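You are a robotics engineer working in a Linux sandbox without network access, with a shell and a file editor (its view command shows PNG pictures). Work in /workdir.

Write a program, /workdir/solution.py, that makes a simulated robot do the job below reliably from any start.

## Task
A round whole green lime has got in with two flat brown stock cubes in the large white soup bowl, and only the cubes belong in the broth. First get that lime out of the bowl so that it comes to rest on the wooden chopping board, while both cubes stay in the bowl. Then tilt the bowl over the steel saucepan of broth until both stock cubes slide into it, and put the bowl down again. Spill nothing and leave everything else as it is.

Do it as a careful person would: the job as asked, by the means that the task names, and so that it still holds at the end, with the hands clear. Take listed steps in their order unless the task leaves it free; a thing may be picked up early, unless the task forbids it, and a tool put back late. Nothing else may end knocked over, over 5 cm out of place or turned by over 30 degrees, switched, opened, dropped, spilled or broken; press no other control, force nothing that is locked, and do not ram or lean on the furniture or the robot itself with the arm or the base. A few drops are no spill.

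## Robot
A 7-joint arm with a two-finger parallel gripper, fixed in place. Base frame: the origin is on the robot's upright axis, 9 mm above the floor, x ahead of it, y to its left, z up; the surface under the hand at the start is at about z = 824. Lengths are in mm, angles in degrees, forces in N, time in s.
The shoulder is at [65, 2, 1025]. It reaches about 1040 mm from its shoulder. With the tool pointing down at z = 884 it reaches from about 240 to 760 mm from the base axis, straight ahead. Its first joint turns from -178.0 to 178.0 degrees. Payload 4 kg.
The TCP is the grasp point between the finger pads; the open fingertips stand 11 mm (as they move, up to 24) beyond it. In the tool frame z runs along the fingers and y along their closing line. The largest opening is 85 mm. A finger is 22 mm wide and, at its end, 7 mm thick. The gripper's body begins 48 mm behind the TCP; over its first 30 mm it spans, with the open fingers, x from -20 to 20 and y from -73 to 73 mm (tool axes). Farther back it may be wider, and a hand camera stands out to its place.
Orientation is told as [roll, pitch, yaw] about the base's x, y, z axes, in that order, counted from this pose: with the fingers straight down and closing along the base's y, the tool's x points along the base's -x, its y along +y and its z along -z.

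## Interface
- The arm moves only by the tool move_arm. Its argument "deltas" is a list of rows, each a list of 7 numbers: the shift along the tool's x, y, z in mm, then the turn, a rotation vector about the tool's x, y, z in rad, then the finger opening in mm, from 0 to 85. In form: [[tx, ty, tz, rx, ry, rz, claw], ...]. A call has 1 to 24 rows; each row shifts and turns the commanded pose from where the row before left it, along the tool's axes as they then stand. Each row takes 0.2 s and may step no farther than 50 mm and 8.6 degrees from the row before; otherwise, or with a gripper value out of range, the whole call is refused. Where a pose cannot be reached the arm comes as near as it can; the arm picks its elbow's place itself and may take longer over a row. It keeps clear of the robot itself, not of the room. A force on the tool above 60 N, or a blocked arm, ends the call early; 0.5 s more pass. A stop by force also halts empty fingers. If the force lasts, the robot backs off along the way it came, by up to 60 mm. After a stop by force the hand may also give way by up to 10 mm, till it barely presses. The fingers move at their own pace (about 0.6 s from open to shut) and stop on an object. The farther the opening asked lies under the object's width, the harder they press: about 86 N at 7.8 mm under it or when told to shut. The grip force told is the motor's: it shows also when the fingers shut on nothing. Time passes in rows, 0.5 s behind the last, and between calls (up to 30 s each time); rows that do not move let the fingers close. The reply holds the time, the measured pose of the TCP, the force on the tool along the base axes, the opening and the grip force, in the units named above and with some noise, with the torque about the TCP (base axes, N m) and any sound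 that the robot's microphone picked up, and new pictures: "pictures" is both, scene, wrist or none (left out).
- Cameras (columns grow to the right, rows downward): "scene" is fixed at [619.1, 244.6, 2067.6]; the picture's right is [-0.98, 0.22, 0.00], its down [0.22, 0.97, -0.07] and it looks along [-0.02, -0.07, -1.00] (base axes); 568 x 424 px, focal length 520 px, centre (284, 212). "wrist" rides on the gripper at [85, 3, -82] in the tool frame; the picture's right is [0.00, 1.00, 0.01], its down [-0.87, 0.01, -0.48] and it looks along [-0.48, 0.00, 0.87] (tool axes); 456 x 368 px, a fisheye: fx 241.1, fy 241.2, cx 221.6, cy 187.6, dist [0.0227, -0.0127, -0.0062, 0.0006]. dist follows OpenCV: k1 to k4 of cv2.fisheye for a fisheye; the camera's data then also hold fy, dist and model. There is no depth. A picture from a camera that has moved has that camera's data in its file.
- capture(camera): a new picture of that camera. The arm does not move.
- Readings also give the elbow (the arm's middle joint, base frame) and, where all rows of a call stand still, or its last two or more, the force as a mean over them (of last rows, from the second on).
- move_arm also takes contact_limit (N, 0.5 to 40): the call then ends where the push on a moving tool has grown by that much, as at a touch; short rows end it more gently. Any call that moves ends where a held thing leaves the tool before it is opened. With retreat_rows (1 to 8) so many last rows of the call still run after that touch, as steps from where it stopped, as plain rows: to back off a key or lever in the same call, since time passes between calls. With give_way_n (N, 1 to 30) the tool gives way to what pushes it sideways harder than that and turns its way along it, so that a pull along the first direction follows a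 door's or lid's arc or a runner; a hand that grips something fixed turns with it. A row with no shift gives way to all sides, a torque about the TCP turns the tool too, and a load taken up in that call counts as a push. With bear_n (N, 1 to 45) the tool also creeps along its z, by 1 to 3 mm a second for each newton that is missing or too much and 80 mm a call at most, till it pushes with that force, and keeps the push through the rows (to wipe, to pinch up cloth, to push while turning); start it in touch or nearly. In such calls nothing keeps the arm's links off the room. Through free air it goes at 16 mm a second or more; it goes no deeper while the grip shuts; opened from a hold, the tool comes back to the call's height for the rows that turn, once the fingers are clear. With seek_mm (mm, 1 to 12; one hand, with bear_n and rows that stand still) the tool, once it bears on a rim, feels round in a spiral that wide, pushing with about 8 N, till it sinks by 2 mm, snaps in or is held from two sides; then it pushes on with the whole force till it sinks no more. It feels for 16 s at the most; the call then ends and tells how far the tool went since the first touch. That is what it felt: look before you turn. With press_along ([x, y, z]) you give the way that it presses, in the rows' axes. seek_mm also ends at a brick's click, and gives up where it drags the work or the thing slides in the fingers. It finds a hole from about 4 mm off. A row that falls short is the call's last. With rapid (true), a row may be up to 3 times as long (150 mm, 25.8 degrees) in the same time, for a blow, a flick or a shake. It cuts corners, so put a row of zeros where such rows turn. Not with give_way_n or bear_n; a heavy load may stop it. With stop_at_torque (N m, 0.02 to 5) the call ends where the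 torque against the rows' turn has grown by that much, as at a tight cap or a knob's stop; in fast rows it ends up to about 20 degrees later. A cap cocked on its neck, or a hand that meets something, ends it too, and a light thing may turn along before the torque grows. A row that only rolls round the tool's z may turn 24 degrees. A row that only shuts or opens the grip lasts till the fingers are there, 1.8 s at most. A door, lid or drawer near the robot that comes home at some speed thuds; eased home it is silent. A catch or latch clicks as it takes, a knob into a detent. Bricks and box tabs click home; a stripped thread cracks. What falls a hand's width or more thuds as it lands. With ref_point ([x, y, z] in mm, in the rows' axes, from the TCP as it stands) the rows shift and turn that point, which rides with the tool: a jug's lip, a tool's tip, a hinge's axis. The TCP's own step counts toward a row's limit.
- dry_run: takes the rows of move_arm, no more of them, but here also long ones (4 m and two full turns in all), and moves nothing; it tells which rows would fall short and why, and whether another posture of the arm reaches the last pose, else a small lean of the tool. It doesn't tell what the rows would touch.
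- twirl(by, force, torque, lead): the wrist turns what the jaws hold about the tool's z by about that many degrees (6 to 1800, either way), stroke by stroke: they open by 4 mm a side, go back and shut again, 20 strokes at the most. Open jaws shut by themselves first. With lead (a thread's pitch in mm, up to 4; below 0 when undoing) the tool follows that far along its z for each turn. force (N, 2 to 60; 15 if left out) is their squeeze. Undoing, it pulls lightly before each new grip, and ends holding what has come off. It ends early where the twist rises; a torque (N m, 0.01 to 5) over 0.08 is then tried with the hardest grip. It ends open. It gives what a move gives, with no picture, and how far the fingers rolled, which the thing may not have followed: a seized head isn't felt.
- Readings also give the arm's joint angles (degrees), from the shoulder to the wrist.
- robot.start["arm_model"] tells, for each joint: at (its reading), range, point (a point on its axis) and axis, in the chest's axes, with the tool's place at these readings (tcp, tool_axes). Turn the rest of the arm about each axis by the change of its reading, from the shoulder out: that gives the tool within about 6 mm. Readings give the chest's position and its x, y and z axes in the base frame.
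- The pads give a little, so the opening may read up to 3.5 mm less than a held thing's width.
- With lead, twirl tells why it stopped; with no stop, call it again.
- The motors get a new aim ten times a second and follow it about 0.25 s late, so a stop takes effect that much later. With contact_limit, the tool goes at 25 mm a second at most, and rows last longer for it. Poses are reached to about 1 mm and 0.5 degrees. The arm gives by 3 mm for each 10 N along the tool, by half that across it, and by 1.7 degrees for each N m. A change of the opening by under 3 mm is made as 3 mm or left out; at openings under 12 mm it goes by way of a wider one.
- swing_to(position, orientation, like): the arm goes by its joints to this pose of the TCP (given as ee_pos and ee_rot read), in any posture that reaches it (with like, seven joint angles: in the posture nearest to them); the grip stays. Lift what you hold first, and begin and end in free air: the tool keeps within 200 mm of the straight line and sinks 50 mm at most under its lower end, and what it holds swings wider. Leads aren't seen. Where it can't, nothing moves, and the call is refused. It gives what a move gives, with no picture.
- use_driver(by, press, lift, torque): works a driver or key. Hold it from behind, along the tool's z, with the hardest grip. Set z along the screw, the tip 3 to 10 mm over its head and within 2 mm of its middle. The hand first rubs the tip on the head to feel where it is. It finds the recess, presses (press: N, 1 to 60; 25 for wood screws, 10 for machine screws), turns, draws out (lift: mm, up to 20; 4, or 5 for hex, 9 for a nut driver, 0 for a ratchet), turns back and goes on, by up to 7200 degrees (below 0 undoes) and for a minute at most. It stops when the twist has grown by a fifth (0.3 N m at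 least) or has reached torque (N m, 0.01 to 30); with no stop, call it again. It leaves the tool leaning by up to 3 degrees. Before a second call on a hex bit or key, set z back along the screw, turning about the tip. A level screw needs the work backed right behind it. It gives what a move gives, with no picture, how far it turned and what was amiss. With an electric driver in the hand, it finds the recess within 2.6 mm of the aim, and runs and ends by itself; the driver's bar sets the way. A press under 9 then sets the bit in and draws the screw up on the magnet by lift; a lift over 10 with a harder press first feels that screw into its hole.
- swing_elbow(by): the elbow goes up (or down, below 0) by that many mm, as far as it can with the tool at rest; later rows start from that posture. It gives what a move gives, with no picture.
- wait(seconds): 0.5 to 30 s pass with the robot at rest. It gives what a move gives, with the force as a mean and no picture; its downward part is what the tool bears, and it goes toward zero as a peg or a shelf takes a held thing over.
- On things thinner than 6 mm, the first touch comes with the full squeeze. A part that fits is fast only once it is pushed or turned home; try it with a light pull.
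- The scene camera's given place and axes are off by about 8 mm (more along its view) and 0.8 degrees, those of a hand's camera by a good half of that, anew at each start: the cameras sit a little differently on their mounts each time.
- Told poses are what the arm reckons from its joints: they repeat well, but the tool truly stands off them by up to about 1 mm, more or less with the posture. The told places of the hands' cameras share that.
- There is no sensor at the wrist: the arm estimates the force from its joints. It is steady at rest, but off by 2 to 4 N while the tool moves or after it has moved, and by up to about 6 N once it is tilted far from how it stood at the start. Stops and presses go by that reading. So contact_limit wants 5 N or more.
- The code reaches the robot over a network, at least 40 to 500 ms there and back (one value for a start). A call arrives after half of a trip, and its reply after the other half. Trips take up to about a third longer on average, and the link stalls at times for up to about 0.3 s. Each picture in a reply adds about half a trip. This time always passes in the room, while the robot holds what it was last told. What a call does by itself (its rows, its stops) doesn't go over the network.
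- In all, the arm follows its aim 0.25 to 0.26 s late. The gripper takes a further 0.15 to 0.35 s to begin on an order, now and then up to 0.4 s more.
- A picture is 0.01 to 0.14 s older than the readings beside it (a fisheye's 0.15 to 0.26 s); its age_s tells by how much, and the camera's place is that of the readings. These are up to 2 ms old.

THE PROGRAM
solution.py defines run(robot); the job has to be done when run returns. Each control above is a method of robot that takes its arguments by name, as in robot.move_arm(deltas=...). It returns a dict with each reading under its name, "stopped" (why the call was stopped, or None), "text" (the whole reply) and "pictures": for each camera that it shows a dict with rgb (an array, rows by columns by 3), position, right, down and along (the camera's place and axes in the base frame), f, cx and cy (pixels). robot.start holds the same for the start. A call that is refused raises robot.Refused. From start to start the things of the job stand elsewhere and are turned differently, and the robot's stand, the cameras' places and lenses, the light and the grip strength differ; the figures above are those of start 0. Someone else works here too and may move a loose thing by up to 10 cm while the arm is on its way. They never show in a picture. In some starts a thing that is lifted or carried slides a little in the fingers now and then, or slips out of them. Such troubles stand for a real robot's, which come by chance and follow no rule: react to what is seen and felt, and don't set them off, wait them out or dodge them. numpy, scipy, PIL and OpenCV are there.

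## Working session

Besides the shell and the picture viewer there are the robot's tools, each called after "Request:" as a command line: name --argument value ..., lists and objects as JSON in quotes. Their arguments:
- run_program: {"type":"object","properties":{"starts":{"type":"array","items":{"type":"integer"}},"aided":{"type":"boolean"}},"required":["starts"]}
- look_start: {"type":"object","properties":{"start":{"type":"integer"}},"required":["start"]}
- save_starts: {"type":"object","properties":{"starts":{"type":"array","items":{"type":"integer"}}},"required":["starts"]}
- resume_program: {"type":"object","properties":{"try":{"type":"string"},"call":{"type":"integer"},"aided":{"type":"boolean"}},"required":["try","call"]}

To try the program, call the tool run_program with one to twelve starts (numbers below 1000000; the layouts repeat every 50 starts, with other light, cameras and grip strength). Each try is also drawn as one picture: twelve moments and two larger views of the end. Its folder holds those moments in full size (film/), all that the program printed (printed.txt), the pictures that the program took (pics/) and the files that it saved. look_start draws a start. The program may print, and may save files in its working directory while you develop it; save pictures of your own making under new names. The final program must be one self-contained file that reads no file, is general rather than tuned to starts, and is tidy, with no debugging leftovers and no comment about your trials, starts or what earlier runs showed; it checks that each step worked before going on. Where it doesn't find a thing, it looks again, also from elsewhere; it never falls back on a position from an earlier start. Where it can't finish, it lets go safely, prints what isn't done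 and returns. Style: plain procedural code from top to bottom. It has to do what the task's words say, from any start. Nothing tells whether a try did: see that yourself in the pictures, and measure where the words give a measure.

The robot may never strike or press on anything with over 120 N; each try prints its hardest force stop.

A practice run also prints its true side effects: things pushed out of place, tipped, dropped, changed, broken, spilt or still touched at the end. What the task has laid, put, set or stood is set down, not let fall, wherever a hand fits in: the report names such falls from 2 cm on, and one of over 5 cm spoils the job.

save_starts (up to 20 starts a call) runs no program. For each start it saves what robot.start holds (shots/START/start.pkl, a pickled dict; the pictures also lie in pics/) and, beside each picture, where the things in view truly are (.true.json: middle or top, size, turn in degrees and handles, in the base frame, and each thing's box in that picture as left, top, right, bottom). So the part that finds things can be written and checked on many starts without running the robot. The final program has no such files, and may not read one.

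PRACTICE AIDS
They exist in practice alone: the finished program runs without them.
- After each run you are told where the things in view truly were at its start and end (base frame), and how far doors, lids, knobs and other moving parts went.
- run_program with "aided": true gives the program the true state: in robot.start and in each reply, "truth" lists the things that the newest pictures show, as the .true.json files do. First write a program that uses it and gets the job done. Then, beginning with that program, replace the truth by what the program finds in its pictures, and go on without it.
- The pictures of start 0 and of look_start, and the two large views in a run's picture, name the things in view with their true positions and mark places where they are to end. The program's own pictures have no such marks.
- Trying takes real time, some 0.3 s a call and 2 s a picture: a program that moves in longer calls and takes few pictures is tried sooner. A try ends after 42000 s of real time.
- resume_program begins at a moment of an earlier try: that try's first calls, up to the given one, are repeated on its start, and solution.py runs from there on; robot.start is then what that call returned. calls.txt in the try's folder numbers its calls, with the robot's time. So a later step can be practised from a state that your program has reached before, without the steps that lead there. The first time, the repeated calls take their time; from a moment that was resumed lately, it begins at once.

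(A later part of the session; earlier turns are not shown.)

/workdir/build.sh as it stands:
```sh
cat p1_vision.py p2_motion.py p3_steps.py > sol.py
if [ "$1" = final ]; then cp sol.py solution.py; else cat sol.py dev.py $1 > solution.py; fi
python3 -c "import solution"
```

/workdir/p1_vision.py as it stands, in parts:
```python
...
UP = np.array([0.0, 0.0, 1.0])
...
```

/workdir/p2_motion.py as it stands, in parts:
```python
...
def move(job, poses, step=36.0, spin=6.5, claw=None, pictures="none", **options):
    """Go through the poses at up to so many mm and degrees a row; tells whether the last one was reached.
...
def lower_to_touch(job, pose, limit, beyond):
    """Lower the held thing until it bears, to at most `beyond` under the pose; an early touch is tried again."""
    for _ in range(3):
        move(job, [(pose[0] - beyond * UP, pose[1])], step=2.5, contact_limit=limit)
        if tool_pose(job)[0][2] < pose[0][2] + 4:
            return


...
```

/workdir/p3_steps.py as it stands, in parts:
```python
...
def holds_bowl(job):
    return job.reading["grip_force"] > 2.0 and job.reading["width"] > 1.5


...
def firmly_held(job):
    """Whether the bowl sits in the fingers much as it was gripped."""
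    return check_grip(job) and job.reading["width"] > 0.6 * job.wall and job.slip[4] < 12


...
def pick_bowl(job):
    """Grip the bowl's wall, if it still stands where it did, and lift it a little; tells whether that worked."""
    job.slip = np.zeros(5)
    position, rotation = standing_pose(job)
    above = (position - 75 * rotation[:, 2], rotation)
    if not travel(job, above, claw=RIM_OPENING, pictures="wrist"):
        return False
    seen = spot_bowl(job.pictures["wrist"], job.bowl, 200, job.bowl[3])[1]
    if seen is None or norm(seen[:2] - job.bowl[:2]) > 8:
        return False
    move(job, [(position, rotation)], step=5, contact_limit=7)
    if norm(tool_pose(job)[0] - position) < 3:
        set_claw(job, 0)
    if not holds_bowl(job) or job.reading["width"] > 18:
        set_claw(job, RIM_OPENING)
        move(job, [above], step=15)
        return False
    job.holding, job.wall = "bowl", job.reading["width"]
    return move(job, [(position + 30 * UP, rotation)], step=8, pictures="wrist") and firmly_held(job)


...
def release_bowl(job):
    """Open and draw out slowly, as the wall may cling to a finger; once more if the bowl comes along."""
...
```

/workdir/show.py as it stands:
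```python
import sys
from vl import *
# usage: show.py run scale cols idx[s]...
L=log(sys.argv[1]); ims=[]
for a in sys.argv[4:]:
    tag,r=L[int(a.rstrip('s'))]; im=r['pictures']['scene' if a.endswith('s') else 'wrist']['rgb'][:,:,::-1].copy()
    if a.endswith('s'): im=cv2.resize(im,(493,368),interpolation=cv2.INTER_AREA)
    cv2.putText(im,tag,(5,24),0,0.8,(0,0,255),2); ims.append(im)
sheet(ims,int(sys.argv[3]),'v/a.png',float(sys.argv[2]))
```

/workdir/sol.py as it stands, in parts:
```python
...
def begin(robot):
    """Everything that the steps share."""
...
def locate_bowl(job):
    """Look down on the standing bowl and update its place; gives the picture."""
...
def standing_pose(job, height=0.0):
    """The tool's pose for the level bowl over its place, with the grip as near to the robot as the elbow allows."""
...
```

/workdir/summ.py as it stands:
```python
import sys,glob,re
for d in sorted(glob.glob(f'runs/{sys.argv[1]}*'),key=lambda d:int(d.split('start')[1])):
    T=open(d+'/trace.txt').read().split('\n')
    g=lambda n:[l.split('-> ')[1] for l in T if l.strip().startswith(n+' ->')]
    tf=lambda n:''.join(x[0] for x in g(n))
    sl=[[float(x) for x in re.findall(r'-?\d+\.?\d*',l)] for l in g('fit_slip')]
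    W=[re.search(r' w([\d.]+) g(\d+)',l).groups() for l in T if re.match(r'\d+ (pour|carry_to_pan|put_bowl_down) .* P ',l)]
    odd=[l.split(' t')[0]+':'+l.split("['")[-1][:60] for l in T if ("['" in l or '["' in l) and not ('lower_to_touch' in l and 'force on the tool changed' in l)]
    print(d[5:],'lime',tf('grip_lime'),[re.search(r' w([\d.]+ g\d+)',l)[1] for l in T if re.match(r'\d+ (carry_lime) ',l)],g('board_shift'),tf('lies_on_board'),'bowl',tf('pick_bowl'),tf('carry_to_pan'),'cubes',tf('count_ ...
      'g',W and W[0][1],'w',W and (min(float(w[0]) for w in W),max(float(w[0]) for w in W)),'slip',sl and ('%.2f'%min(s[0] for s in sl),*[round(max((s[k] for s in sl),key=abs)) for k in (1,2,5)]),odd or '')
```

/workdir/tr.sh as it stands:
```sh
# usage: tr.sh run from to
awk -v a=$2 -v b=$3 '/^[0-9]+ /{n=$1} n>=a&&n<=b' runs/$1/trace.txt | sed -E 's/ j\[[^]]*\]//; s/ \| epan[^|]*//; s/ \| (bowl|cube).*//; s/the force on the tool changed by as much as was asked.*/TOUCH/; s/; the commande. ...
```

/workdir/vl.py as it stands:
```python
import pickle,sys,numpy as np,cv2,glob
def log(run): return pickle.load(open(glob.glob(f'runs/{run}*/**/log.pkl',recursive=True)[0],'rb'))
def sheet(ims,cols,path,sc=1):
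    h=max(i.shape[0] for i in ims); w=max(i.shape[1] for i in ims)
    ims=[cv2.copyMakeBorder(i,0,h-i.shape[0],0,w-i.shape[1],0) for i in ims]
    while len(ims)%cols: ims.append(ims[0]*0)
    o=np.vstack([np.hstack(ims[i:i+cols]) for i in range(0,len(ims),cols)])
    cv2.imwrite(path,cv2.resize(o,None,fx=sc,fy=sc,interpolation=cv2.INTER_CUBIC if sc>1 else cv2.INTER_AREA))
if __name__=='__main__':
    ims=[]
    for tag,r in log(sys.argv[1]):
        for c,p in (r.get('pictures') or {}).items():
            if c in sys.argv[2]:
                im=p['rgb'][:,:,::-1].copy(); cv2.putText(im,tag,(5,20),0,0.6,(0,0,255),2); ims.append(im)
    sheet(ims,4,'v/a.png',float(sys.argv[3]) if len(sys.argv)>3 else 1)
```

```bash
cd /workdir && sh tr.sh 034_start100 38 48; sh tr.sh 034_start105 27 58 | grep -v release_bowl; sh tr.sh 034_start17 36 90 | grep -v -e release_bowl -e locate_bowl -e spot_bowl; python3 show.py 034_start113 0.9 3 39 42 43 47 54 62
```

```text
38 pick_bowl t81 [372.5 83.7 869.9] F[0 2 0] w30.1 g0 
39 pick_bowl t83 [372.2 83.7 870.1] F[-2 1 0] w12.8 g91 
40 pick_bowl t86 [372.7 83.2 901.2] F[ 0 1 -6] w16.4 g88 P 
 fit_slip -> (0.65 [ 8.1 0.9 -0.7 -2.8 -0.6])
 pick_bowl -> False
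 fit_slip -> (0.66 [ 8.8 0.3 -0.8 -3. -2.1])
41 put_bowl_down t88 [375.2 80.6 914. ] F[-3 1 -6] w16.4 g88 P 
 fit_slip -> (0.59 [ 8.1 0.3 -0.5 -2.6 -0.8])
42 put_bowl_down t90 [374.4 81.7 915. ] F[-4 2 -5] w16.4 g88 P 
 fit_slip -> (0.59 [ 8.3 -0. -0.5 -2.4 -1.3])
43 put_bowl_down t92 [374.9 81.1 894.7] F[-2 3 -2] w16.4 g88 P 
44 lower_to_touch t96 [373.3 82.2 871.6] F[-1 0 -1] w13.1 g90 ['stopped in row 13: TOUCH
 lower_to_touch -> None
45 release_bowl t97 [374.6 81.9 871.8] F[-2 0 1] w21.2 g0 
46 release_bowl t99 [374.6 81.9 871.8] F[-2 0 0] w30.1 g0 
47 release_bowl t102 [369.1 86. 884.6] F[-3 -1 -1] w30.1 g0 
48 release_bowl t107 [365.4 88.4 898.6] F[-3 0 2] w30.1 g0 P 
 spot_bowl -> (0.45 [424.9 42.2 886.6 68.9])

27 squeeze_lime t51 [359.3 130.3 878. ] F[ 0 -1 1] w50.7 g0 
28 squeeze_lime t52 [359.3 130.3 878.1] F[ 0 -1 1] w46.8 g2 
 squeeze_lime -> True
 grip_lime -> True
29 carry_lime t56 [520.2 47.5 937. ] F[-1 0 0] w46.8 g2 
30 carry_lime t60 [726.2 -57.8 908.7] F[1 1 0] w46.8 g3 P 
 holds_lime -> True
 board_shift -> 2.83
31 lower_to_touch t63 [726.2 -57.6 885.8] F[ 1 -1 2] w46.8 g2 ['stopped in row 10: the held thing left the tool
 lower_to_touch -> None
32 release_lime t65 [726.1 -57.6 885.8] F[ 1 -1 1] w51.6 g0 
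33 release_lime t66 [726.1 -57.6 885.9] F[ 1 -1 1] w62.4 g0 
 release_lime -> None
 carry_lime -> None
34 t68 [726. -57.5 940.7] F[ 1 -1 0] w62.4 g0 
35 measure_lime t69 [664.7 -95.7 996.2] F[-1 0 0] w85.2 g0 P 
36 measure_lime t71 [ 755.5 -103.6 1004. ] F[1 0 0] w85.2 g0 P 
 fit_lime -> {mid=[726.8 -59.1 876.5] rad=23.85 yaw=86.37 mis=0.50}
 measure_lime -> {mid=[726.8 -59.1 876.5] rad=23.85 yaw=86.37 mis=0.50}
 lies_on_board -> True
 spot_pan -> (0.75 [562. 382.7 936.5 89.8])
38 locate_pan t76 [ 523.8 314.4 1108.1] F[0 0 0] w85.2 g0 P 
 spot_pan -> (0.67 [576. 372.7 936.5 89.8])
39 locate_pan t77 [ 581.9 358.9 1116. ] F[ 1 0 -2] w85.2 g0 P 
 spot_pan -> (0.69 [580. 372.7 936.5 89.8])
 locate_pan -> None
40 locate_bowl t81 [376.5 102.2 994.2] F[ 1 -1 -1] w85.2 g0 P 
 spot_bowl -> (0.78 [359. 143.7 897.3 68.8])
 locate_bowl -> <pic>
 count_cubes -> 2
41 pick_bowl t84 [270.9 182.7 949.2] F[ 0 -2 -2] w30.0 g0 P 
 spot_bowl -> (0.42 [358.1 144.4 897.3 68.8])
42 pick_bowl t88 [299.7 170.7 881.2] F[-1 0 0] w29.7 g0 
43 pick_bowl t90 [299.8 170.1 880.6] F[ 0 0 -2] w11.7 g29 
44 pick_bowl t94 [299.4 170.4 911. ] F[ 1 0 -5] w10.8 g29 P 
 fit_slip -> (0.57 [-1.7 1.5 -0.8 -0.3 0.8])
 pick_bowl -> True
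45 carry_to_pan t99 [ 520.1 307.4 1066.8] F[ 0 0 -4] w9.6 g29 P 
 fit_slip -> (0.65 [-5.1 1.9 -1.1 -0.3 11.4])
 spot_pan -> (0.51 [576. 370.7 936.5 89.8])
 carry_to_pan -> True
 choose_lip_side -> 30
46 pour t104 [ 500.7 425.4 1063.6] F[ 2 -2 -4] w3.3 g25 P 
 fit_slip -> (0.73 [-4.1 0.5 -2.2 -0.5 17.7])
47 pour t108 [ 527.2 424.1 1075.2] F[ 2 -2 -2] w3.3 g25 P 
 fit_slip -> (0.76 [-6.2 1.1 -2.1 -2.1 18.5])
48 pour t111 [ 540.1 394.8 1079.4] F[ 5 -4 -3] w3.3 g25 P 
 fit_slip -> (0.75 [-7.9 0.6 -1.8 -0.8 20.9])
49 pour t114 [ 549.4 360. 1075.6] F[ 4 -5 -1] w3.3 g25 P 
 fit_slip -> (0.71 [-8.3 2.6 -1.5 -1.3 19.5])
 shows_cubes -> False
50 pour t120 [ 496.7 372. 1041. ] F[ 0 -2 -5] w3.3 g25 P 
 pour -> None
 fit_slip -> (0.71 [-4.8 -1.7 -0.5 -2.3 22.2])
51 put_bowl_down t125 [ 296. 171.2 1047.3] F[ 1 -1 -5] w4.8 g27 P 
 fit_slip -> (0.55 [ -9.6 -22.2 2.3 4.2 25.2])
52 put_bowl_down t129 [311.6 201.2 947.3] F[ 1 0 -4] w4.8 g26 P 
 fit_slip -> (0.68 [ 7.3 -2.9 -0.1 -7.6 29.1])
53 put_bowl_down t133 [293.8 169.7 934.2] F[ 1 -1 -2] w5.1 g28 P 
54 lower_to_touch t137 [293.8 170.1 907.9] F[-1 -2 0] w2.7 g25 ['stopped in row 14: TOUCH
 lower_to_touch -> None
 spot_bowl -> (0.44 [366.1 138.4 897.3 68.8])

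 count_cubes -> 2
37 pick_bowl t72 [284.6 174.3 956.3] F[1 1 1] w30.0 g0 P 
38 pick_bowl t76 [314.6 163.2 887.5] F[0 1 1] w30.0 g0 
39 pick_bowl t78 [314.7 162.9 886.7] F[-1 1 0] w11.1 g81 
40 pick_bowl t80 [313.5 164.4 917.9] F[ 0 1 -5] w11.1 g80 P 
 fit_slip -> (0.55 [ 0.3 -0.6 -1.2 -0.4 -2.9])
 pick_bowl -> True
41 carry_to_pan t84 [ 380.1 222.8 1051.5] F[-2 1 -4] w3.2 g76 
42 carry_to_pan t87 [ 535.8 365. 1068.7] F[ 1 0 -4] w3.2 g77 P 
 fit_slip -> (0.62 [-1.4 -2.3 -1.3 -4. 9.2])
 carry_to_pan -> False
 fit_slip -> (0.69 [-5. -2.9 -0.2 -1.7 19.2])
43 put_bowl_down t92 [ 310.2 162.8 1072.7] F[ 0 1 -3] w3.2 g76 P 
 fit_slip -> (0.58 [ 0.1 -10.6 1.5 4.2 21.8])
44 put_bowl_down t95 [311.8 186.4 948.6] F[-1 3 -4] w3.2 g77 P 
 fit_slip -> (0.60 [ -6.4 -15.8 4.4 3.3 21.2])
45 put_bowl_down t97 [316.9 185.2 922.5] F[ 1 0 -3] w3.2 g77 P 
46 lower_to_touch t99 [317.6 185. 919.4] F[-1 1 0] w3.2 g76 ['stopped in row 5: TOUCH
47 lower_to_touch t100 [317.5 185.1 918.6] F[-1 2 2] w3.2 g77 ['stopped in row 5: TOUCH
48 lower_to_touch t102 [317.2 185.5 918.2] F[-1 1 4] w3.2 g77 ['stopped in row 5: TOUCH
 lower_to_touch -> None
 put_bowl_down -> None
 count_cubes -> 2
55 pick_bowl t121 [290.5 181.8 955.1] F[0 2 2] w29.7 g0 P 
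56 pick_bowl t124 [320.6 171.7 886.8] F[1 1 1] w29.7 g0 
57 pick_bowl t127 [320.5 171.1 886.8] F[ 1 2 -1] w11.9 g80 
58 pick_bowl t130 [319.2 171.6 917.6] F[-1 1 -5] w11.9 g81 P 
 fit_slip -> (0.56 [ 1.6 0.4 -0.9 0. -6.5])
 pick_bowl -> True
59 carry_to_pan t133 [ 384.3 227.4 1048.6] F[-1 2 -2] w4.1 g78 
60 carry_to_pan t137 [ 536.6 363.2 1066.9] F[ 1 -1 -3] w4.1 g78 P 
 fit_slip -> (0.70 [-7.2 2.5 -0.7 -0.6 22.3])
 carry_to_pan -> False
 fit_slip -> (0.69 [-7.6 2.4 -0.5 -0.2 23.4])
61 put_bowl_down t142 [ 311.8 145.1 1074.3] F[ 1 2 -3] w4.1 g78 P 
 fit_slip -> (0.63 [-5.9 3.1 -0.5 -1.4 21.5])
62 put_bowl_down t145 [312.8 151.7 953.3] F[-2 1 -2] w4.1 g78 P 
 fit_slip -> (0.58 [-6.5 3.6 -0.8 -0.3 24.2])
63 put_bowl_down t147 [310.2 152. 926.8] F[ 0 0 -3] w4.1 g78 P 
64 lower_to_touch t150 [310.2 152.1 908.7] F[-1 1 0] w4.1 g78 ['stopped in row 11: TOUCH
 lower_to_touch -> None
 put_bowl_down -> None
 count_cubes -> 2
71 pick_bowl t166 [290.5 182. 954.7] F[-1 1 2] w30.0 g0 P 
72 pick_bowl t170 [321.8 171.4 886.4] F[-1 2 3] w30.0 g0 
73 pick_bowl t172 [321.4 171.5 886.6] F[-2 0 2] w11.1 g80 
74 pick_bowl t175 [320.3 170.9 917.7] F[ 0 2 -3] w11.1 g81 P 
 fit_slip -> (0.57 [ 2. 1.1 -0.6 -0.3 -6.8])
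 pick_bowl -> True
75 carry_to_pan t179 [ 383.5 226.8 1048.2] F[-1 1 -4] w10.5 g80 
76 carry_to_pan t182 [ 538.9 363.4 1065.7] F[-1 2 -4] w9.7 g81 P 
 fit_slip -> (0.62 [-3.6 0.8 -1.6 0.4 1.9])
 spot_pan -> (0.57 [589.6 431. 943.6 91.5])
 carry_to_pan -> True
 choose_lip_side -> 30
77 pour t187 [ 504.7 486.3 1063.7] F[ 1 0 -5] w9.7 g81 P 
 fit_slip -> (0.71 [-5.2 1.3 -1.9 0.8 6.5])
78 pour t190 [ 532.4 490.3 1079. ] F[-2 -2 -4] w9.7 g81 P 
 fit_slip -> (0.74 [-7. 0.1 -0.5 2.7 11.8])
79 pour t194 [ 546. 459.9 1089.6] F[-2 0 -5] w9.7 g81 P 
 fit_slip -> (0.72 [-5.5 0. -0.8 2. 8.4])
80 pour t197 [ 557.2 430. 1087.8] F[-3 -1 -5] w9.7 g80 P 
 fit_slip -> (0.72 [-5. 1.8 -1.2 0.7 5.6])
 shows_cubes -> False
81 pour t202 [ 510.1 427.8 1036. ] F[ 0 2 -2] w9.7 g81 P 
 pour -> None
 fit_slip -> (0.68 [-5.4 1.2 -1.5 0.5 5.8])
82 put_bowl_down t207 [ 316.8 160.2 1024.5] F[-1 2 -4] w9.7 g81 P 
 fit_slip -> (0.61 [-4.8 0.4 -1.1 1.3 7.2])
83 put_bowl_down t209 [315.4 161.5 939.1] F[ 0 1 -2] w9.7 g81 P 
 fit_slip -> (0.61 [-4.2 0.8 -0.9 1.2 7.5])
84 put_bowl_down t212 [315.1 161. 910.2] F[ 0 1 -4] w9.7 g81 P 
85 lower_to_touch t214 [314.9 161.3 900.2] F[ 0 0 -2] w9.7 g80 ['stopped in row 8: TOUCH
86 lower_to_touch t215 [315.7 161.1 899.8] F[-2 2 0] w9.7 g81 ['stopped in row 4: TOUCH
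87 lower_to_touch t216 [315. 161.4 899.9] F[-1 1 -1] w9.7 g80 ['stopped in row 3: TOUCH
 lower_to_touch -> None
```

View /workdir/v/a.png

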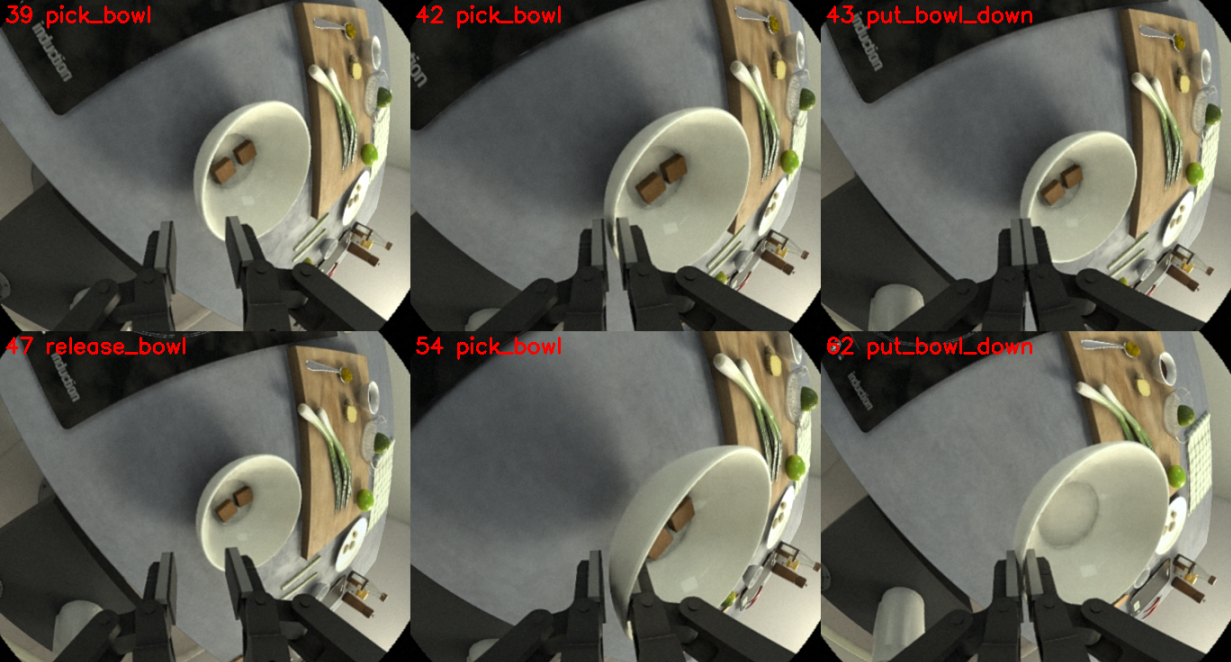

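```bash
cd /workdir && python3 - <<'E'
s=open('p3_steps.py').read()
old='''    return move(job, [(position + 30 * UP, rotation)], step=8, pictures="wrist") and firmly_held(job)
'''
new='''    if move(job, [(position + 30 * UP, rotation)], step=8, pictures="wrist") and firmly_held(job):
        return True
    if holds_bowl(job):
        lower_to_touch(job, (position + np.clip(job.slip[4], 0, 25) * UP, rotation), limit=10, beyond=8)
    release_bowl(job)
    return False
'''
assert old in s
s=s.replace(old,new)
open('p3_steps.py','w').write(s)
E
sh build.sh; grep -n "def lower_to_touch" -A8 p2_motion.py
```

```text
126:def lower_to_touch(job, pose, limit, beyond):
127-    """Lower the held thing until it bears, to at most `beyond` under the pose; an early touch is tried again."""
128-    for _ in range(3):
129-        move(job, [(pose[0] - beyond * UP, pose[1])], step=2.5, contact_limit=limit)
130-        if tool_pose(job)[0][2] < pose[0][2] + 4:
131-            return
132-
133-
134-def view_pose(job, target, height, yaw=0.0, roll=0.0, aside=0.0):
```

Request:
run_program --starts '[113,100,155,163,167,160]'

```text
start 113: the program ran to its end; ended at 166 s after 63 calls; force stops 0; side effects: none; picture: runs/035_start113/film.png
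truly, at the start (base frame, mm): lime middle [367.0, 136.0, 864.0], turned -86.0 degrees; chopping board top [651.0, 92.0, 847.0], turned -96.0 degrees; soup bowl middle [365.0, 159.0, 858.0], turned -86.0 degrees; saucepan middle [568.0, 551.0, 880.0], turned 88.0 degrees; stock cube middle [381.0, 161.0, 840.0], turned -87.0 degrees; stock cube middle [349.0, 158.0, 840.0], turned -85.0 degrees; spring onion middle [547.0, 174.0, 855.0], turned -96.0 degrees; spring onion middle [582.0, 152.0, 855.0], turned -96.0 degrees; spring onion leaf middle [593.0, 53.0, 851.0], turned to 0.0 degrees (shut -70.0, open 70.0); spring onion leaf middle [601.0, 59.0, 850.0], turned to 0.0 degrees (shut -70.0, open 70.0); spring onion leaf middle [616.0, 38.0, 855.0], turned to -0.0 degrees (shut -70.0, open 70.0); spring onion leaf middle [624.0, 43.0, 850.0], turned to -0.0 degrees (shut -70.0, open 70.0); spring onion leaf middle [633.0, 40.0, 857.0], turned to -0.0 degrees (shut -70.0, open 70.0); spring onion leaf middle [637.0, 66.0, 851.0], turned to -0.0 degrees (shut -70.0, open 70.0); teaspoon middle [617.0, 252.0, 854.0], turned -15.0 degrees
truly, at the end (base frame, mm): lime middle [703.0, -42.0, 869.0], turned -90.0 degrees; chopping board top [651.0, 92.0, 847.0], turned -96.0 degrees; soup bowl middle [365.0, 157.0, 858.0], turned -87.0 degrees; saucepan middle [568.0, 551.0, 880.0], turned 88.0 degrees; lime half middle [753.0, 85.0, 888.0], turned -97.0 degrees; spring onion leaf middle [633.0, 40.0, 857.0], turned to -0.0 degrees (shut -70.0, open 70.0); garlic clove middle [742.0, -199.0, 841.0], turned -66.0 degrees; spring onion leaf middle [616.0, 38.0, 855.0], turned to -0.0 degrees (shut -70.0, open 70.0); spring onion leaf middle [624.0, 43.0, 850.0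], turned to -0.0 degrees (shut -70.0, open 70.0); garlic clove middle [693.0, -220.0, 839.0], turned -121.0 degrees; glass citrus juicer middle [746.0, 80.0, 871.0], turned 125.0 degrees; spring onion leaf middle [637.0, 66.0, 851.0], turned to -0.0 degrees (shut -70.0, open 70.0); side plate middle [718.0, -220.0, 836.0], turned -86.0 degrees; garlic clove middle [731.0, -234.0, 840.0], turned 44.0 degrees; spring onion leaf middle [593.0, 53.0, 851.0], turned to 0.0 degrees (shut -70.0, open 70.0); spring onion leaf middle [601.0, 59.0, 850.0], turned to 0.0 degrees (shut -70.0, open 70.0)
truly, parts that move: spring onion leaf turns from -70 (shut) to 70 (open) degrees: 0 at the start, 0 to 0 on the way, 0 at the end; spring onion leaf turns from -70 (shut) to 70 (open) degrees: 0 at the start, 0 to 0 on the way, 0 at the end; spring onion leaf turns from -70 (shut) to 70 (open) degrees: -0 at the start, -0 to -0 on the way, -0 at the end; spring onion leaf turns from -70 (shut) to 70 (open) degrees: -0 at the start, -0 to -0 on the way, -0 at the end; spring onion leaf turns from -70 (shut) to 70 (open) degrees: -0 at the start, -0 to -0 on the way, -0 at the end; spring onion leaf turns from -70 (shut) to 70 (open) degrees: -0 at the start, -0 to -0 on the way, -0 at the end; four zone key slides from 0 (shut) to 1 (open) mm: -0 at the start, -0 to -0 on the way, -0 at the end; stock box lid turns from 0 (shut) to 150 (open) degrees: -0 at the start, -0 to -0 on the way, -0 at the end

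start 100: the program ran to its end; ended at 157 s after 64 calls; force stops 0; side effects: none; picture: runs/035_start100/film.png
truly, at the start (base frame, mm): lime middle [422.0, 22.0, 860.0], turned -96.0 degrees; chopping board top [684.0, -53.0, 845.0], turned -96.0 degrees; soup bowl middle [424.0, 44.0, 856.0], turned -96.0 degrees; saucepan middle [677.0, 340.0, 878.0], turned 102.0 degrees; stock cube middle [439.0, 42.0, 837.0], turned -96.0 degrees; stock cube middle [408.0, 45.0, 837.0], turned -95.0 degrees; four zone key middle [360.0, 306.0, 829.0], slid to -0.0 (shut 0.0, open 1.0); three zone key middle [364.0, 347.0, 829.0], slid to -0.0 (shut 0.0, open 1.0); two zone key middle [368.0, 389.0, 829.0], slid to -0.0 (shut 0.0, open 1.0); one zone key middle [372.0, 430.0, 829.0], slid to -0.0 (shut 0.0, open 1.0); plus key middle [378.0, 494.0, 829.0], slid to -0.0 (shut 0.0, open 1.0)
truly, at the end (base frame, mm): lime middle [588.0, -188.0, 867.0], turned -107.0 degrees; chopping board top [684.0, -53.0, 845.0], turned -96.0 degrees; soup bowl middle [430.0, 38.0, 856.0], turned -87.0 degrees; saucepan middle [677.0, 340.0, 878.0], turned 102.0 degrees; spring onion leaf middle [649.0, -107.0, 853.0], turned to -0.0 degrees (shut -70.0, open 70.0); spring onion leaf middle [666.0, -105.0, 854.0], turned to -0.0 degrees (shut -70.0, open 70.0); spring onion leaf middle [656.0, -102.0, 847.0], turned to -0.0 degrees (shut -70.0, open 70.0); spring onion leaf middle [625.0, -92.0, 849.0], turned to 0.0 degrees (shut -70.0, open 70.0); spring onion leaf middle [633.0, -86.0, 848.0], turned to 0.0 degrees (shut -70.0, open 70.0); lemongrass stalk middle [500.0, -288.0, 829.0], turned 17.0 degrees; spring onion leaf middle [669.0, -79.0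, 849.0], turned to -0.0 degrees (shut -70.0, open 70.0); lemongrass stalk middle [519.0, -340.0, 829.0], turned 3.0 degrees; garlic clove middle [687.0, -384.0, 837.0], turned -131.0 degrees; garlic clove middle [739.0, -372.0, 837.0], turned -76.0 degrees; small garnish bowl middle [546.0, -420.0, 841.0], turned -96.0 degrees; side plate middle [712.0, -389.0, 834.0], turned -96.0 degrees
truly, parts that move: four zone key slides from 0 (shut) to 1 (open) mm: -0 at the start, -0 to -0 on the way, -0 at the end; three zone key slides from 0 (shut) to 1 (open) mm: -0 at the start, -0 to -0 on the way, -0 at the end; two zone key slides from 0 (shut) to 1 (open) mm: -0 at the start, -0 to -0 on the way, -0 at the end; one zone key slides from 0 (shut) to 1 (open) mm: -0 at the start, -0 to -0 on the way, -0 at the end; plus key slides from 0 (shut) to 1 (open) mm: -0 at the start, -0 to -0 on the way, -0 at the end; spring onion leaf turns from -70 (shut) to 70 (open) degrees: 0 at the start, 0 to 0 on the way, 0 at the end; spring onion leaf turns from -70 (shut) to 70 (open) degrees: 0 at the start, 0 to 0 on the way, 0 at the end; spring onion leaf turns from -70 (shut) to 70 (open) degrees: -0.1 at the start, -0.1 to -0 on the way, -0 at the end

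start 155: the program ran to its end; ended at 147 s after 62 calls; force stops 0; side effects: none; picture: runs/035_start155/film.png
truly, at the start (base frame, mm): lime middle [354.0, 129.0, 868.0], turned -77.0 degrees; chopping board top [634.0, 60.0, 854.0], turned -80.0 degrees; soup bowl middle [358.0, 145.0, 865.0], turned -89.0 degrees; saucepan middle [496.0, 409.0, 887.0], turned 155.0 degrees; stock cube middle [372.0, 155.0, 847.0], turned -98.0 degrees; stock cube middle [346.0, 158.0, 847.0], turned -79.0 degrees; lemongrass stalk middle [451.0, -143.0, 838.0], turned -12.0 degrees; spring onion middle [511.0, 109.0, 862.0], turned -80.0 degrees; spring onion middle [551.0, 98.0, 862.0], turned -80.0 degrees; spring onion leaf middle [589.0, 6.0, 858.0], turned to 0.0 degrees (shut -70.0, open 70.0); spring onion leaf middle [595.0, 14.0, 857.0], turned to -0.0 degrees (shut -70.0, open 70.0); spring onion leaf middle [616.0, -2.0, 862.0], turned to -0.0 degrees (shut -70.0, open 70.0); spring onion leaf middle [621.0, 5.0, 857.0], turned to -0.0 degrees (shut -70.0, open 70.0); spring onion leaf middle [631.0, 5.0, 863.0], turned to -0.0 degrees (shut -70.0, open 70.0); lemongrass stalk middle [510.0, -218.0, 838.0], turned 8.0 degrees
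truly, at the end (base frame, mm): lime middle [731.0, -43.0, 877.0], turned -75.0 degrees; chopping board top [634.0, 60.0, 854.0], turned -80.0 degrees; soup bowl middle [361.0, 144.0, 865.0], turned -94.0 degrees; saucepan middle [496.0, 409.0, 887.0], turned 155.0 degrees; spring onion leaf middle [631.0, 5.0, 863.0], turned to 0.0 degrees (shut -70.0, open 70.0); spring onion leaf middle [616.0, -2.0, 862.0], turned to 0.0 degrees (shut -70.0, open 70.0); lime half middle [734.0, 82.0, 895.0], turned -80.0 degrees; spring onion leaf middle [621.0, 5.0, 857.0], turned to 0.0 degrees (shut -70.0, open 70.0); spring onion leaf middle [628.0, 31.0, 858.0], turned to 0.0 degrees (shut -70.0, open 70.0); spring onion leaf middle [589.0, 6.0, 858.0], turned to 0.0 degrees (shut -70.0, open 70.0); spring onion leaf middle [595.0, 14.0, 857.0], turned to -0.0 degrees (shut -70.0, open 70.0); glass citrus juicer middle [729.0, 76.0, 878.0], turned 141.0 degrees; oak chopping board middle [634.0, 60.0, 844.0], turned -80.0 degrees; garlic clove middle [715.0, -234.0, 847.0], turned -69.0 degrees; garlic clove middle [666.0, -251.0, 847.0], turned -124.0 degrees; side plate middle [691.0, -253.0, 843.0], turned -89.0 degrees
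truly, parts that move: spring onion leaf turns from -70 (shut) to 70 (open) degrees: 0 at the start, 0 to 0 on the way, 0 at the end; spring onion leaf turns from -70 (shut) to 70 (open) degrees: -0 at the start, -0 to -0 on the way, -0 at the end; spring onion leaf turns from -70 (shut) to 70 (open) degrees: -0 at the start, -0 to -0 on the way, 0 at the end; spring onion leaf turns from -70 (shut) to 70 (open) degrees: -0 at the start, -0 to -0 on the way, 0 at the end; spring onion leaf turns from -70 (shut) to 70 (open) degrees: -0 at the start, -0 to -0 on the way, 0 at the end; spring onion leaf turns from -70 (shut) to 70 (open) degrees: 0 at the start, 0 to 0 on the way, 0 at the end; four zone key slides from 0 (shut) to 1 (open) mm: -0 at the start, -0 to -0 on the way, -0 at the end; three zone key slides from 0 (shut) to 1 (open) mm: -0 at the start, -0 to -0 on the way, -0 at the end

start 163: the program ran to its end; ended at 149 s after 63 calls; force stops 0; side effects: none; picture: runs/035_start163/film.png
truly, at the start (base frame, mm): lime middle [367.0, 137.0, 864.0], turned -86.0 degrees; chopping board top [651.0, 92.0, 847.0], turned -96.0 degrees; soup bowl middle [365.0, 159.0, 858.0], turned -86.0 degrees; saucepan middle [568.0, 551.0, 880.0], turned 88.0 degrees; stock cube middle [382.0, 162.0, 840.0], turned -87.0 degrees; stock cube middle [349.0, 160.0, 840.0], turned -84.0 degrees; spring onion middle [547.0, 174.0, 855.0], turned -96.0 degrees; spring onion middle [582.0, 152.0, 855.0], turned -96.0 degrees; spring onion leaf middle [593.0, 53.0, 851.0], turned to 0.0 degrees (shut -70.0, open 70.0); spring onion leaf middle [601.0, 59.0, 850.0], turned to 0.0 degrees (shut -70.0, open 70.0); spring onion leaf middle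 [616.0, 38.0, 855.0], turned to -0.0 degrees (shut -70.0, open 70.0); spring onion leaf middle [624.0, 43.0, 850.0], turned to -0.0 degrees (shut -70.0, open 70.0); spring onion leaf middle [633.0, 40.0, 857.0], turned to -0.0 degrees (shut -70.0, open 70.0); spring onion leaf middle [637.0, 66.0, 851.0], turned to -0.0 degrees (shut -70.0, open 70.0); lemongrass stalk middle [505.0, -142.0, 831.0], turned -3.0 degrees; ginger piece middle [651.0, 177.0, 857.0], turned -96.0 degrees
truly, at the end (base frame, mm): lime middle [707.0, -26.0, 869.0], turned -104.0 degrees; chopping board top [651.0, 92.0, 847.0], turned -96.0 degrees; soup bowl middle [368.0, 157.0, 858.0], turned -88.0 degrees; saucepan middle [568.0, 551.0, 880.0], turned 88.0 degrees; lime half middle [753.0, 85.0, 888.0], turned -97.0 degrees; spring onion leaf middle [633.0, 40.0, 857.0], turned to -0.0 degrees (shut -70.0, open 70.0); spring onion leaf middle [616.0, 38.0, 855.0], turned to -0.0 degrees (shut -70.0, open 70.0); spring onion leaf middle [624.0, 43.0, 850.0], turned to -0.0 degrees (shut -70.0, open 70.0); glass citrus juicer middle [746.0, 80.0, 871.0], turned 125.0 degrees; spring onion leaf middle [637.0, 66.0, 851.0], turned to -0.0 degrees (shut -70.0, open 70.0); garlic clove middle [742.0, -199.0, 841.0], turned -66.0 degrees; spring onion leaf middle [601.0, 59.0, 850.0], turned to 0.0 degrees (shut -70.0, open 70.0); spring onion leaf middle [593.0, 53.0, 851.0], turned to -0.0 degrees (shut -70.0, open 70.0); garlic clove middle [693.0, -220.0, 839.0], turned -121.0 degrees; side plate middle [718.0, -220.0, 836.0], turned -86.0 degrees; oak chopping board middle [651.0, 92.0, 837.0], turned -96.0 degrees
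truly, parts that move: spring onion leaf turns from -70 (shut) to 70 (open) degrees: 0 at the start, 0 to 0 on the way, -0 at the end; spring onion leaf turns from -70 (shut) to 70 (open) degrees: 0 at the start, 0 to 0 on the way, 0 at the end; spring onion leaf turns from -70 (shut) to 70 (open) degrees: -0 at the start, -0 to -0 on the way, -0 at the end; spring onion leaf turns from -70 (shut) to 70 (open) degrees: -0 at the start, -0 to -0 on the way, -0 at the end; spring onion leaf turns from -70 (shut) to 70 (open) degrees: -0 at the start, -0 to -0 on the way, -0 at the end; spring onion leaf turns from -70 (shut) to 70 (open) degrees: -0 at the start, -0 to -0 on the way, -0 at the end; four zone key slides from 0 (shut) to 1 (open) mm: -0 at the start, -0 to -0 on the way, -0 at the end; three zone key slides from 0 (shut) to 1 (open) mm: -0 at the start, -0 to -0 on the way, -0 at the end

start 167: the program ran to its end; ended at 185 s after 63 calls; force stops 0; side effects: none; picture: runs/035_start167/film.png
truly, at the start (base frame, mm): lime middle [378.0, 125.0, 871.0], turned -93.0 degrees; chopping board top [644.0, 45.0, 861.0], turned -90.0 degrees; soup bowl middle [375.0, 141.0, 872.0], turned -91.0 degrees; saucepan middle [606.0, 523.0, 894.0], turned 81.0 degrees; stock cube middle [387.0, 154.0, 853.0], turned -98.0 degrees; stock cube middle [360.0, 150.0, 853.0], turned -84.0 degrees; lemongrass stalk middle [506.0, -192.0, 844.0], turned 5.0 degrees; pressed lime half middle [444.0, -301.0, 855.0], turned -21.0 degrees; lemongrass stalk middle [516.0, -232.0, 844.0], turned 6.0 degrees; spring onion leaf middle [588.0, 0.0, 865.0], turned to 0.0 degrees (shut -70.0, open 70.0); spring onion leaf middle [596.0, 7.0,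 864.0], turned to 0.0 degrees (shut -70.0, open 70.0); spring onion leaf middle [614.0, -12.0, 868.0], turned to -0.1 degrees (shut -70.0, open 70.0); small garnish bowl middle [533.0, -317.0, 857.0], turned -91.0 degrees; wooden spoon middle [353.0, -369.0, 847.0], turned -7.0 degrees; spring onion leaf middle [621.0, -7.0, 863.0], turned to -0.1 degrees (shut -70.0, open 70.0); spring onion leaf middle [631.0, -9.0, 870.0], turned to -0.1 degrees (shut -70.0, open 70.0)
truly, at the end (base frame, mm): lime middle [714.0, -90.0, 882.0], turned -92.0 degrees; chopping board top [644.0, 45.0, 861.0], turned -90.0 degrees; soup bowl middle [362.0, 144.0, 872.0], turned -85.0 degrees; saucepan middle [606.0, 523.0, 894.0], turned 81.0 degrees; spring onion leaf middle [631.0, -9.0, 870.0], turned to -0.0 degrees (shut -70.0, open 70.0); spring onion leaf middle [614.0, -12.0, 868.0], turned to -0.0 degrees (shut -70.0, open 70.0); lime half middle [748.0, 49.0, 901.0], turned -91.0 degrees; spring onion leaf middle [621.0, -7.0, 863.0], turned to 0.0 degrees (shut -70.0, open 70.0); garlic clove middle [724.0, -256.0, 853.0], turned -71.0 degrees; spring onion leaf middle [632.0, 18.0, 864.0], turned to 0.0 degrees (shut -70.0, open 70.0); garlic clove middle [673.0, -272.0, 853.0], turned -126.0 degrees; spring onion leaf middle [588.0, 0.0, 865.0], turned to 0.0 degrees (shut -70.0, open 70.0); spring onion leaf middle [596.0, 7.0, 864.0], turned to 0.0 degrees (shut -70.0, open 70.0); glass citrus juicer middle [741.0, 43.0, 884.0], turned 131.0 degrees; side plate middle [698.0, -274.0, 849.0], turned -91.0 degrees; garlic clove middle [710.0, -290.0, 853.0], turned 39.0 degrees
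truly, parts that move: spring onion leaf turns from -70 (shut) to 70 (open) degrees: 0 at the start, 0 to 0 on the way, 0 at the end; spring onion leaf turns from -70 (shut) to 70 (open) degrees: 0 at the start, 0 to 0 on the way, 0 at the end; spring onion leaf turns from -70 (shut) to 70 (open) degrees: -0.1 at the start, -0.1 to -0 on the way, -0 at the end; spring onion leaf turns from -70 (shut) to 70 (open) degrees: -0.1 at the start, -0.1 to -0 on the way, 0 at the end; spring onion leaf turns from -70 (shut) to 70 (open) degrees: -0.1 at the start, -0.1 to -0 on the way, -0 at the end; spring onion leaf turns from -70 (shut) to 70 (open) degrees: 0.1 at the start, 0 to 0.1 on the way, 0 at the end; four zone key slides from 0 (shut) to 1 (open) mm: -0 at the start, -0 to -0 on the way, -0 at the end; top utensil unit drawer slides from 0 (shut) to 445 (open) mm: 0 at the start, 0 to 0 on the way, 0 at the end

start 160: the program ran to its end; ended at 171 s after 59 calls; force stops 0; side effects: none; picture: runs/035_start160/film.png
truly, at the start (base frame, mm): lime middle [123.0, -345.0, 873.0], turned -176.0 degrees; chopping board top [95.0, -624.0, 856.0], turned -173.0 degrees; soup bowl middle [143.0, -343.0, 867.0], turned -175.0 degrees; saucepan middle [532.0, -526.0, 890.0], turned -9.0 degrees; stock cube middle [152.0, -359.0, 848.0], turned -175.0 degrees; stock cube middle [148.0, -326.0, 848.0], turned -173.0 degrees; lemongrass stalk middle [-175.0, -503.0, 840.0], turned -71.0 degrees; lemongrass stalk middle [-225.0, -513.0, 840.0], turned -83.0 degrees; pressed lime half middle [-288.0, -464.0, 851.0], turned -105.0 degrees; spring onion leaf middle [44.0, -575.0, 860.0], turned to 0.0 degrees (shut -70.0, open 70.0);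 spring onion leaf middle [51.0, -582.0, 859.0], turned to 0.0 degrees (shut -70.0, open 70.0); spring onion leaf middle [34.0, -602.0, 864.0], turned to -0.1 degrees (shut -70.0, open 70.0); spring onion leaf middle [41.0, -608.0, 859.0], turned to -0.1 degrees (shut -70.0, open 70.0); spring onion leaf middle [40.0, -618.0, 865.0], turned to -0.1 degrees (shut -70.0, open 70.0); small garnish bowl middle [-294.0, -554.0, 853.0], turned -175.0 degrees; spring onion middle [152.0, -503.0, 864.0], turned -173.0 degrees
truly, at the end (base frame, mm): lime middle [-45.0, -561.0, 880.0], turned 172.0 degrees; chopping board top [95.0, -624.0, 856.0], turned -173.0 degrees; soup bowl middle [138.0, -352.0, 867.0], turned -170.0 degrees; saucepan middle [532.0, -526.0, 890.0], turned -9.0 degrees; spring onion leaf middle [34.0, -602.0, 864.0], turned to -0.0 degrees (shut -70.0, open 70.0); spring onion leaf middle [40.0, -618.0, 866.0], turned to -0.0 degrees (shut -70.0, open 70.0); spring onion leaf middle [44.0, -575.0, 860.0], turned to 0.0 degrees (shut -70.0, open 70.0); spring onion leaf middle [41.0, -608.0, 859.0], turned to -0.0 degrees (shut -70.0, open 70.0); spring onion leaf middle [51.0, -582.0, 859.0], turned to 0.0 degrees (shut -70.0, open 70.0); lemongrass stalk middle [-175.0, -503.0, 840.0], turned -71.0 degrees; spring onion leaf middle [66.0, -616.0, 860.0], turned to -0.0 degrees (shut -70.0, open 70.0); lemongrass stalk middle [-225.0, -513.0, 840.0], turned -83.0 degrees; garlic clove middle [-232.0, -687.0, 848.0], turned 150.0 degrees; oak chopping board middle [95.0, -624.0, 846.0], turned -173.0 degrees; small garnish bowl middle [-294.0, -554.0, 853.0], turned -175.0 degrees; lime half middle [111.0, -727.0, 897.0], turned -174.0 degrees
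truly, parts that move: spring onion leaf turns from -70 (shut) to 70 (open) degrees: 0 at the start, 0 to 0 on the way, 0 at the end; spring onion leaf turns from -70 (shut) to 70 (open) degrees: 0 at the start, 0 to 0 on the way, 0 at the end; spring onion leaf turns from -70 (shut) to 70 (open) degrees: -0.1 at the start, -0.1 to -0 on the way, -0 at the end; spring onion leaf turns from -70 (shut) to 70 (open) degrees: -0.1 at the start, -0.1 to -0 on the way, -0 at the end; spring onion leaf turns from -70 (shut) to 70 (open) degrees: -0.1 at the start, -0.1 to -0 on the way, -0 at the end; spring onion leaf turns from -70 (shut) to 70 (open) degrees: 0 at the start, 0 to 0 on the way, -0 at the end; four zone key slides from 0 (shut) to 1 (open) mm: -0 at the start, -0 to -0 on the way, -0 at the end; top utensil unit drawer slides from 0 (shut) to 445 (open) mm: 0 at the start, 0 to 0 on the way, 0 at the end
```

```bash
cd /workdir && python3 summ.py 035; cat runs/035*/printed.txt; cat slips.sh; sh slips.sh 035; cat runs/034_start113/calls.txt | sed -n 36,46p | cut -c1-150
```

```text
035_start100 lime T ['43.6 g3'] ['2.00'] FTT bowl T T cubes 20 F spill F g 91 w (9.5, 10.8) slip ('0.59', -6, -4, 14) 
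035_start113 lime T ['44.5 g2', '44.5 g2'] ['2.83'] FTT bowl T T cubes 20 F spill F g 42 w (10.4, 12.0) slip ('0.58', -3, 3, -9) 
035_start155 lime T ['46.4 g2', '46.4 g2'] ['4.00'] FTT bowl T T cubes 20 F spill F g 46 w (12.0, 12.0) slip ('0.60', 4, 2, -10) ['29 lower_to_touch:stopped in row 10: the held thing left the tool; the command']
035_start160 lime T ['48.0 g2'] ['2.00'] FTT bowl T T cubes 20 F spill F g 55 w (9.6, 12.0) slip ('0.59', -4, -2, 4) 
035_start163 lime T ['44.4 g2', '44.4 g3'] ['4.00'] FTT bowl T T cubes 20 F spill F g 55 w (12.0, 12.0) slip ('0.57', -1, 2, -4) 
035_start167 lime T ['41.2 g3', '41.2 g3'] ['2.83'] FTT bowl T T cubes 20 F spill F g 49 w (9.6, 10.8) slip ('0.57', -5, -2, 15) 
for d in runs/$1*; do echo $d; grep -E 'TRUESLIP|fit_slip' $d/trace.txt | sed -E 's/^([0-9]+ [a-z_]{4})[a-z_]* t([0-9]+) .* (w[0-9.]+ g[0-9]+) .*TRUESLIP/\n\1 \3/; s/ +fit_slip ->//' | tr -d '\n' | sed -E 's/([0-9][0-9] (pick|carr|pour|put_|lowe))/\n\1/g'; echo; done
runs/035_start100
 (0.60 [ 1.2  1.7 -1.6 -1.8 -6.7]) (0.62 [-0.8 -0.9 -0.9  0.1 -4.3]) (0.74 [-4.3 -1.5 -0.   0.5  2.1]) (0.76 [-5.8 -2.9 -0.6  1.6  5.9]) (0.75 [-5.7 -3.6  0.2  1.3  4.9]) (0.73 [-4.1 -2.3 -0.9  1.8  2.2]) (0.71 [-4.2 -0.4 -0.6  1.  10.5]) (0.59 [-4.6 -3.8  1.1  2.5 13.8]) (0.61 [-2.2 -1.1 -0.7 -1.7  5.2])
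runs/035_start113
 (0.65 [ 2.5 -0.4 -0.9 -1.  -8.7]) (0.67 [-0.2 -0.2 -0.5 -0.4 -4.7]) (0.72 [ 0.3 -0.2 -0.5  1.  -3.6]) (0.75 [-1.4  0.1 -0.4  0.5 -1.5]) (0.72 [-0.8  0.2 -0.5  0.4 -2.5]) (0.74 [ 0.1  0.7 -0.7  0.2 -4.5]) (0.69 [-2.   2.6 -0.1  0.9  2.2]) (0.58 [-2.6  0.4 -0.   2.2  5.7]) (0.61 [-2.2  1.1 -0.4  1.9  4.4])
runs/035_start155
 (0.65 [ 1.   0.4 -0.2 -1.  -2. ]) (0.67 [ 0.1  1.7 -0.2 -0.2 -0.4]) (0.68 [-0.6  1.6 -0.2 -0.4 -0.7]) (0.77 [-0.2  0.2 -0.5 -0.5 -1.5]) (0.74 [ 0.3  0.7 -1.   0.2 -2.3]) (0.75 [ 1.8  1.2 -0.8 -1.2 -7. ]) (0.69 [ 0.4  0.4 -0.6 -0.8 -3.4]) (0.60 [ 3.6 -0.9 -0.9 -1.5 -9.5]) (0.65 [ 1.6 -0.4 -0.1 -1.4 -3.7])
runs/035_start160
 (0.64 [-0.9  2.  -1.7 -0.2 -1.4]) (0.67 [-1.5  1.7 -1.1 -0.   0.2]) (0.74 [-2.4 -0.3 -1.   0.   0.3]) (0.78 [-2.5 -0.5 -1.2  0.   0.4]) (0.71 [-4.2 -2.5 -0.6  1.6  3.7]) (0.72 [-3.5 -0.7 -0.1  0.8  2.2]) (0.69 [-4.1 -2.  -0.1  0.3  2.3]) (0.59 [-3.8 -1.   0.   0.   4.4]) (0.59 [-1.5 -1.9 -0.6 -2.3 -2.9])
runs/035_start163
 (0.57 [-0.6  0.3  0.2  0.8  0.6]) (0.64 [-0.8  1.7 -0.1 -0.2 -1. ]) (0.72 [-1.3  0.7  0.2  0.1 -0.8]) (0.74 [-1.4  0.9 -0.4 -0.1 -1.1]) (0.72 [-0.6  0.  -0.9  0.1 -2.4]) (0.71 [-0.3  1.8 -0.8 -0.2 -3.9]) (0.68 [-0.7  0.6 -0.5 -0.9 -4.1]) (0.65 [ 0.3  0.2 -0.  -0.4 -4.2]) (0.62 [ 0.3  0.3 -0.1 -0.5 -3.5])
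runs/035_start167
 (0.57 [ 0.4  0.8 -0.5 -0.7 -5.1]) (0.65 [-2.3  1.7 -0.6  1.6  1.2]) (0.72 [-2.   0.4 -0.4  1.2 -0.7]) (0.76 [-2.  -0.5 -0.6  0.8 -1.2]) (0.74 [-3.2 -0.4 -1.1  1.4  1. ]) (0.73 [-4.3 -1.  -0.4  1.5  2.5]) (0.68 [-5.4 -0.5 -0.8  0.6  2.9]) (0.61 [-3.9 -1.6  0.   1.2 10. ]) (0.60 [-5.2 -2.3  0.6  2.5 15.1])
36 77.7 s move_arm
37 79.4 s move_arm
38 83.4 s move_arm
39 86.8 s move_arm
40 91.0 s move_arm
41 92.7 s move_arm
42 95.1 s move_arm
43 97.7 s move_arm
44 99.5 s move_arm
45 101.1 s move_arm
46 105.0 s move_arm
```

```bash
cd /workdir && ls x*.py; head -30 x3.py; python3 - <<'E'
from vl import *
L=log('034_start113'); print(L[41][0], L[41][1]['_state'], L[41][1].keys())
import sol as S
from types import SimpleNamespace as N
j=S.begin(N(start=L[0][1])); print(j.shoulder,j.hand_length,j.camera_offset)
E
```

```text
x1.py
x2.py
x3.py
x4.py
x5.py
x6.py

def _run(robot):
    job = SimpleNamespace(robot=robot, reading=robot.start, claw=30.0, holding=None, pictures={},
                          mount=np.zeros(6), gains={"scene": np.ones(3), "wrist": np.ones(3)})
    down=tool_pose(job)
    back_off(job, 30, step=15, pictures="wrist")
    move(job,[down],step=5,contact_limit=7,pictures="wrist")
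    back_off(job, 30, step=1, pictures="wrist")
41 pick_bowl {'mount': array([ 2.98606248, -1.08950943,  3.65870178, -0.01182113,  0.00376194,
        0.01364653]), 'gains': {'scene': array([0.96526331, 0.98915428, 1.04926443]), 'wrist': array([0.95575953, 0.94035528, 1.12274746])}, 'bowl': array([366.46952118, 158.15682296, 888.94006914,  69.1470893 ]), 'pan': array([563.51765948, 460.21496273, 928.35391004,  90.23695154]), 'slip': array([0., 0., 0., 0., 0.]), 'board_z': np.float64(846.7603446637238)} dict_keys(['stopped', 'text', 't', 'ee_pos', 'ee_rot', 'contact_force', 'mean force', 'ft_torque', 'width', 'grip_force', 'joint angles', 'elbow', "joints allow a turn about the tool's z of", 'chest position', 'chest axes', 'pictures', '_state'])
[  62.102    -5.0752 1024.7   ] 309.50008077543373 [ 82.1  -5.4 -78.4]
```

```bash
cd /workdir && cat > x7.py <<'E'

def _run(robot):
    job = SimpleNamespace(robot=robot, reading=robot.start, claw=0.0, holding=None, pictures={},
        mount=np.array([ 2.986, -1.0895,  3.6587, -0.01182113,  0.00376194, 0.01364653]),
        gains={'scene': np.array([0.96526331, 0.98915428, 1.04926443]), 'wrist': np.array([0.95575953, 0.94035528, 1.12274746])},
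        bowl=np.array([366.46952118, 158.15682296, 888.94006914,  69.1470893 ]), slip=np.zeros(5),
        shoulder=np.array([62.1,-5.07,1024.7]), hand_length=309.5, camera_offset=np.array([82.1,-5.4,-78.4]))
    _J['j']=job
    position, rotation = standing_pose(job)
    job.holding, job.wall = "bowl", job.reading["width"]
    print(move(job, [(position + 30 * UP, rotation)], step=8, pictures="wrist") and firmly_held(job))
    if holds_bowl(job):
        lower_to_touch(job, (position + np.clip(job.slip[4], 0, 25) * UP, rotation), limit=10, beyond=8)
    release_bowl(job)
    locate_bowl(job)
E
sh build.sh x7.py
```

```text
(no output)
```

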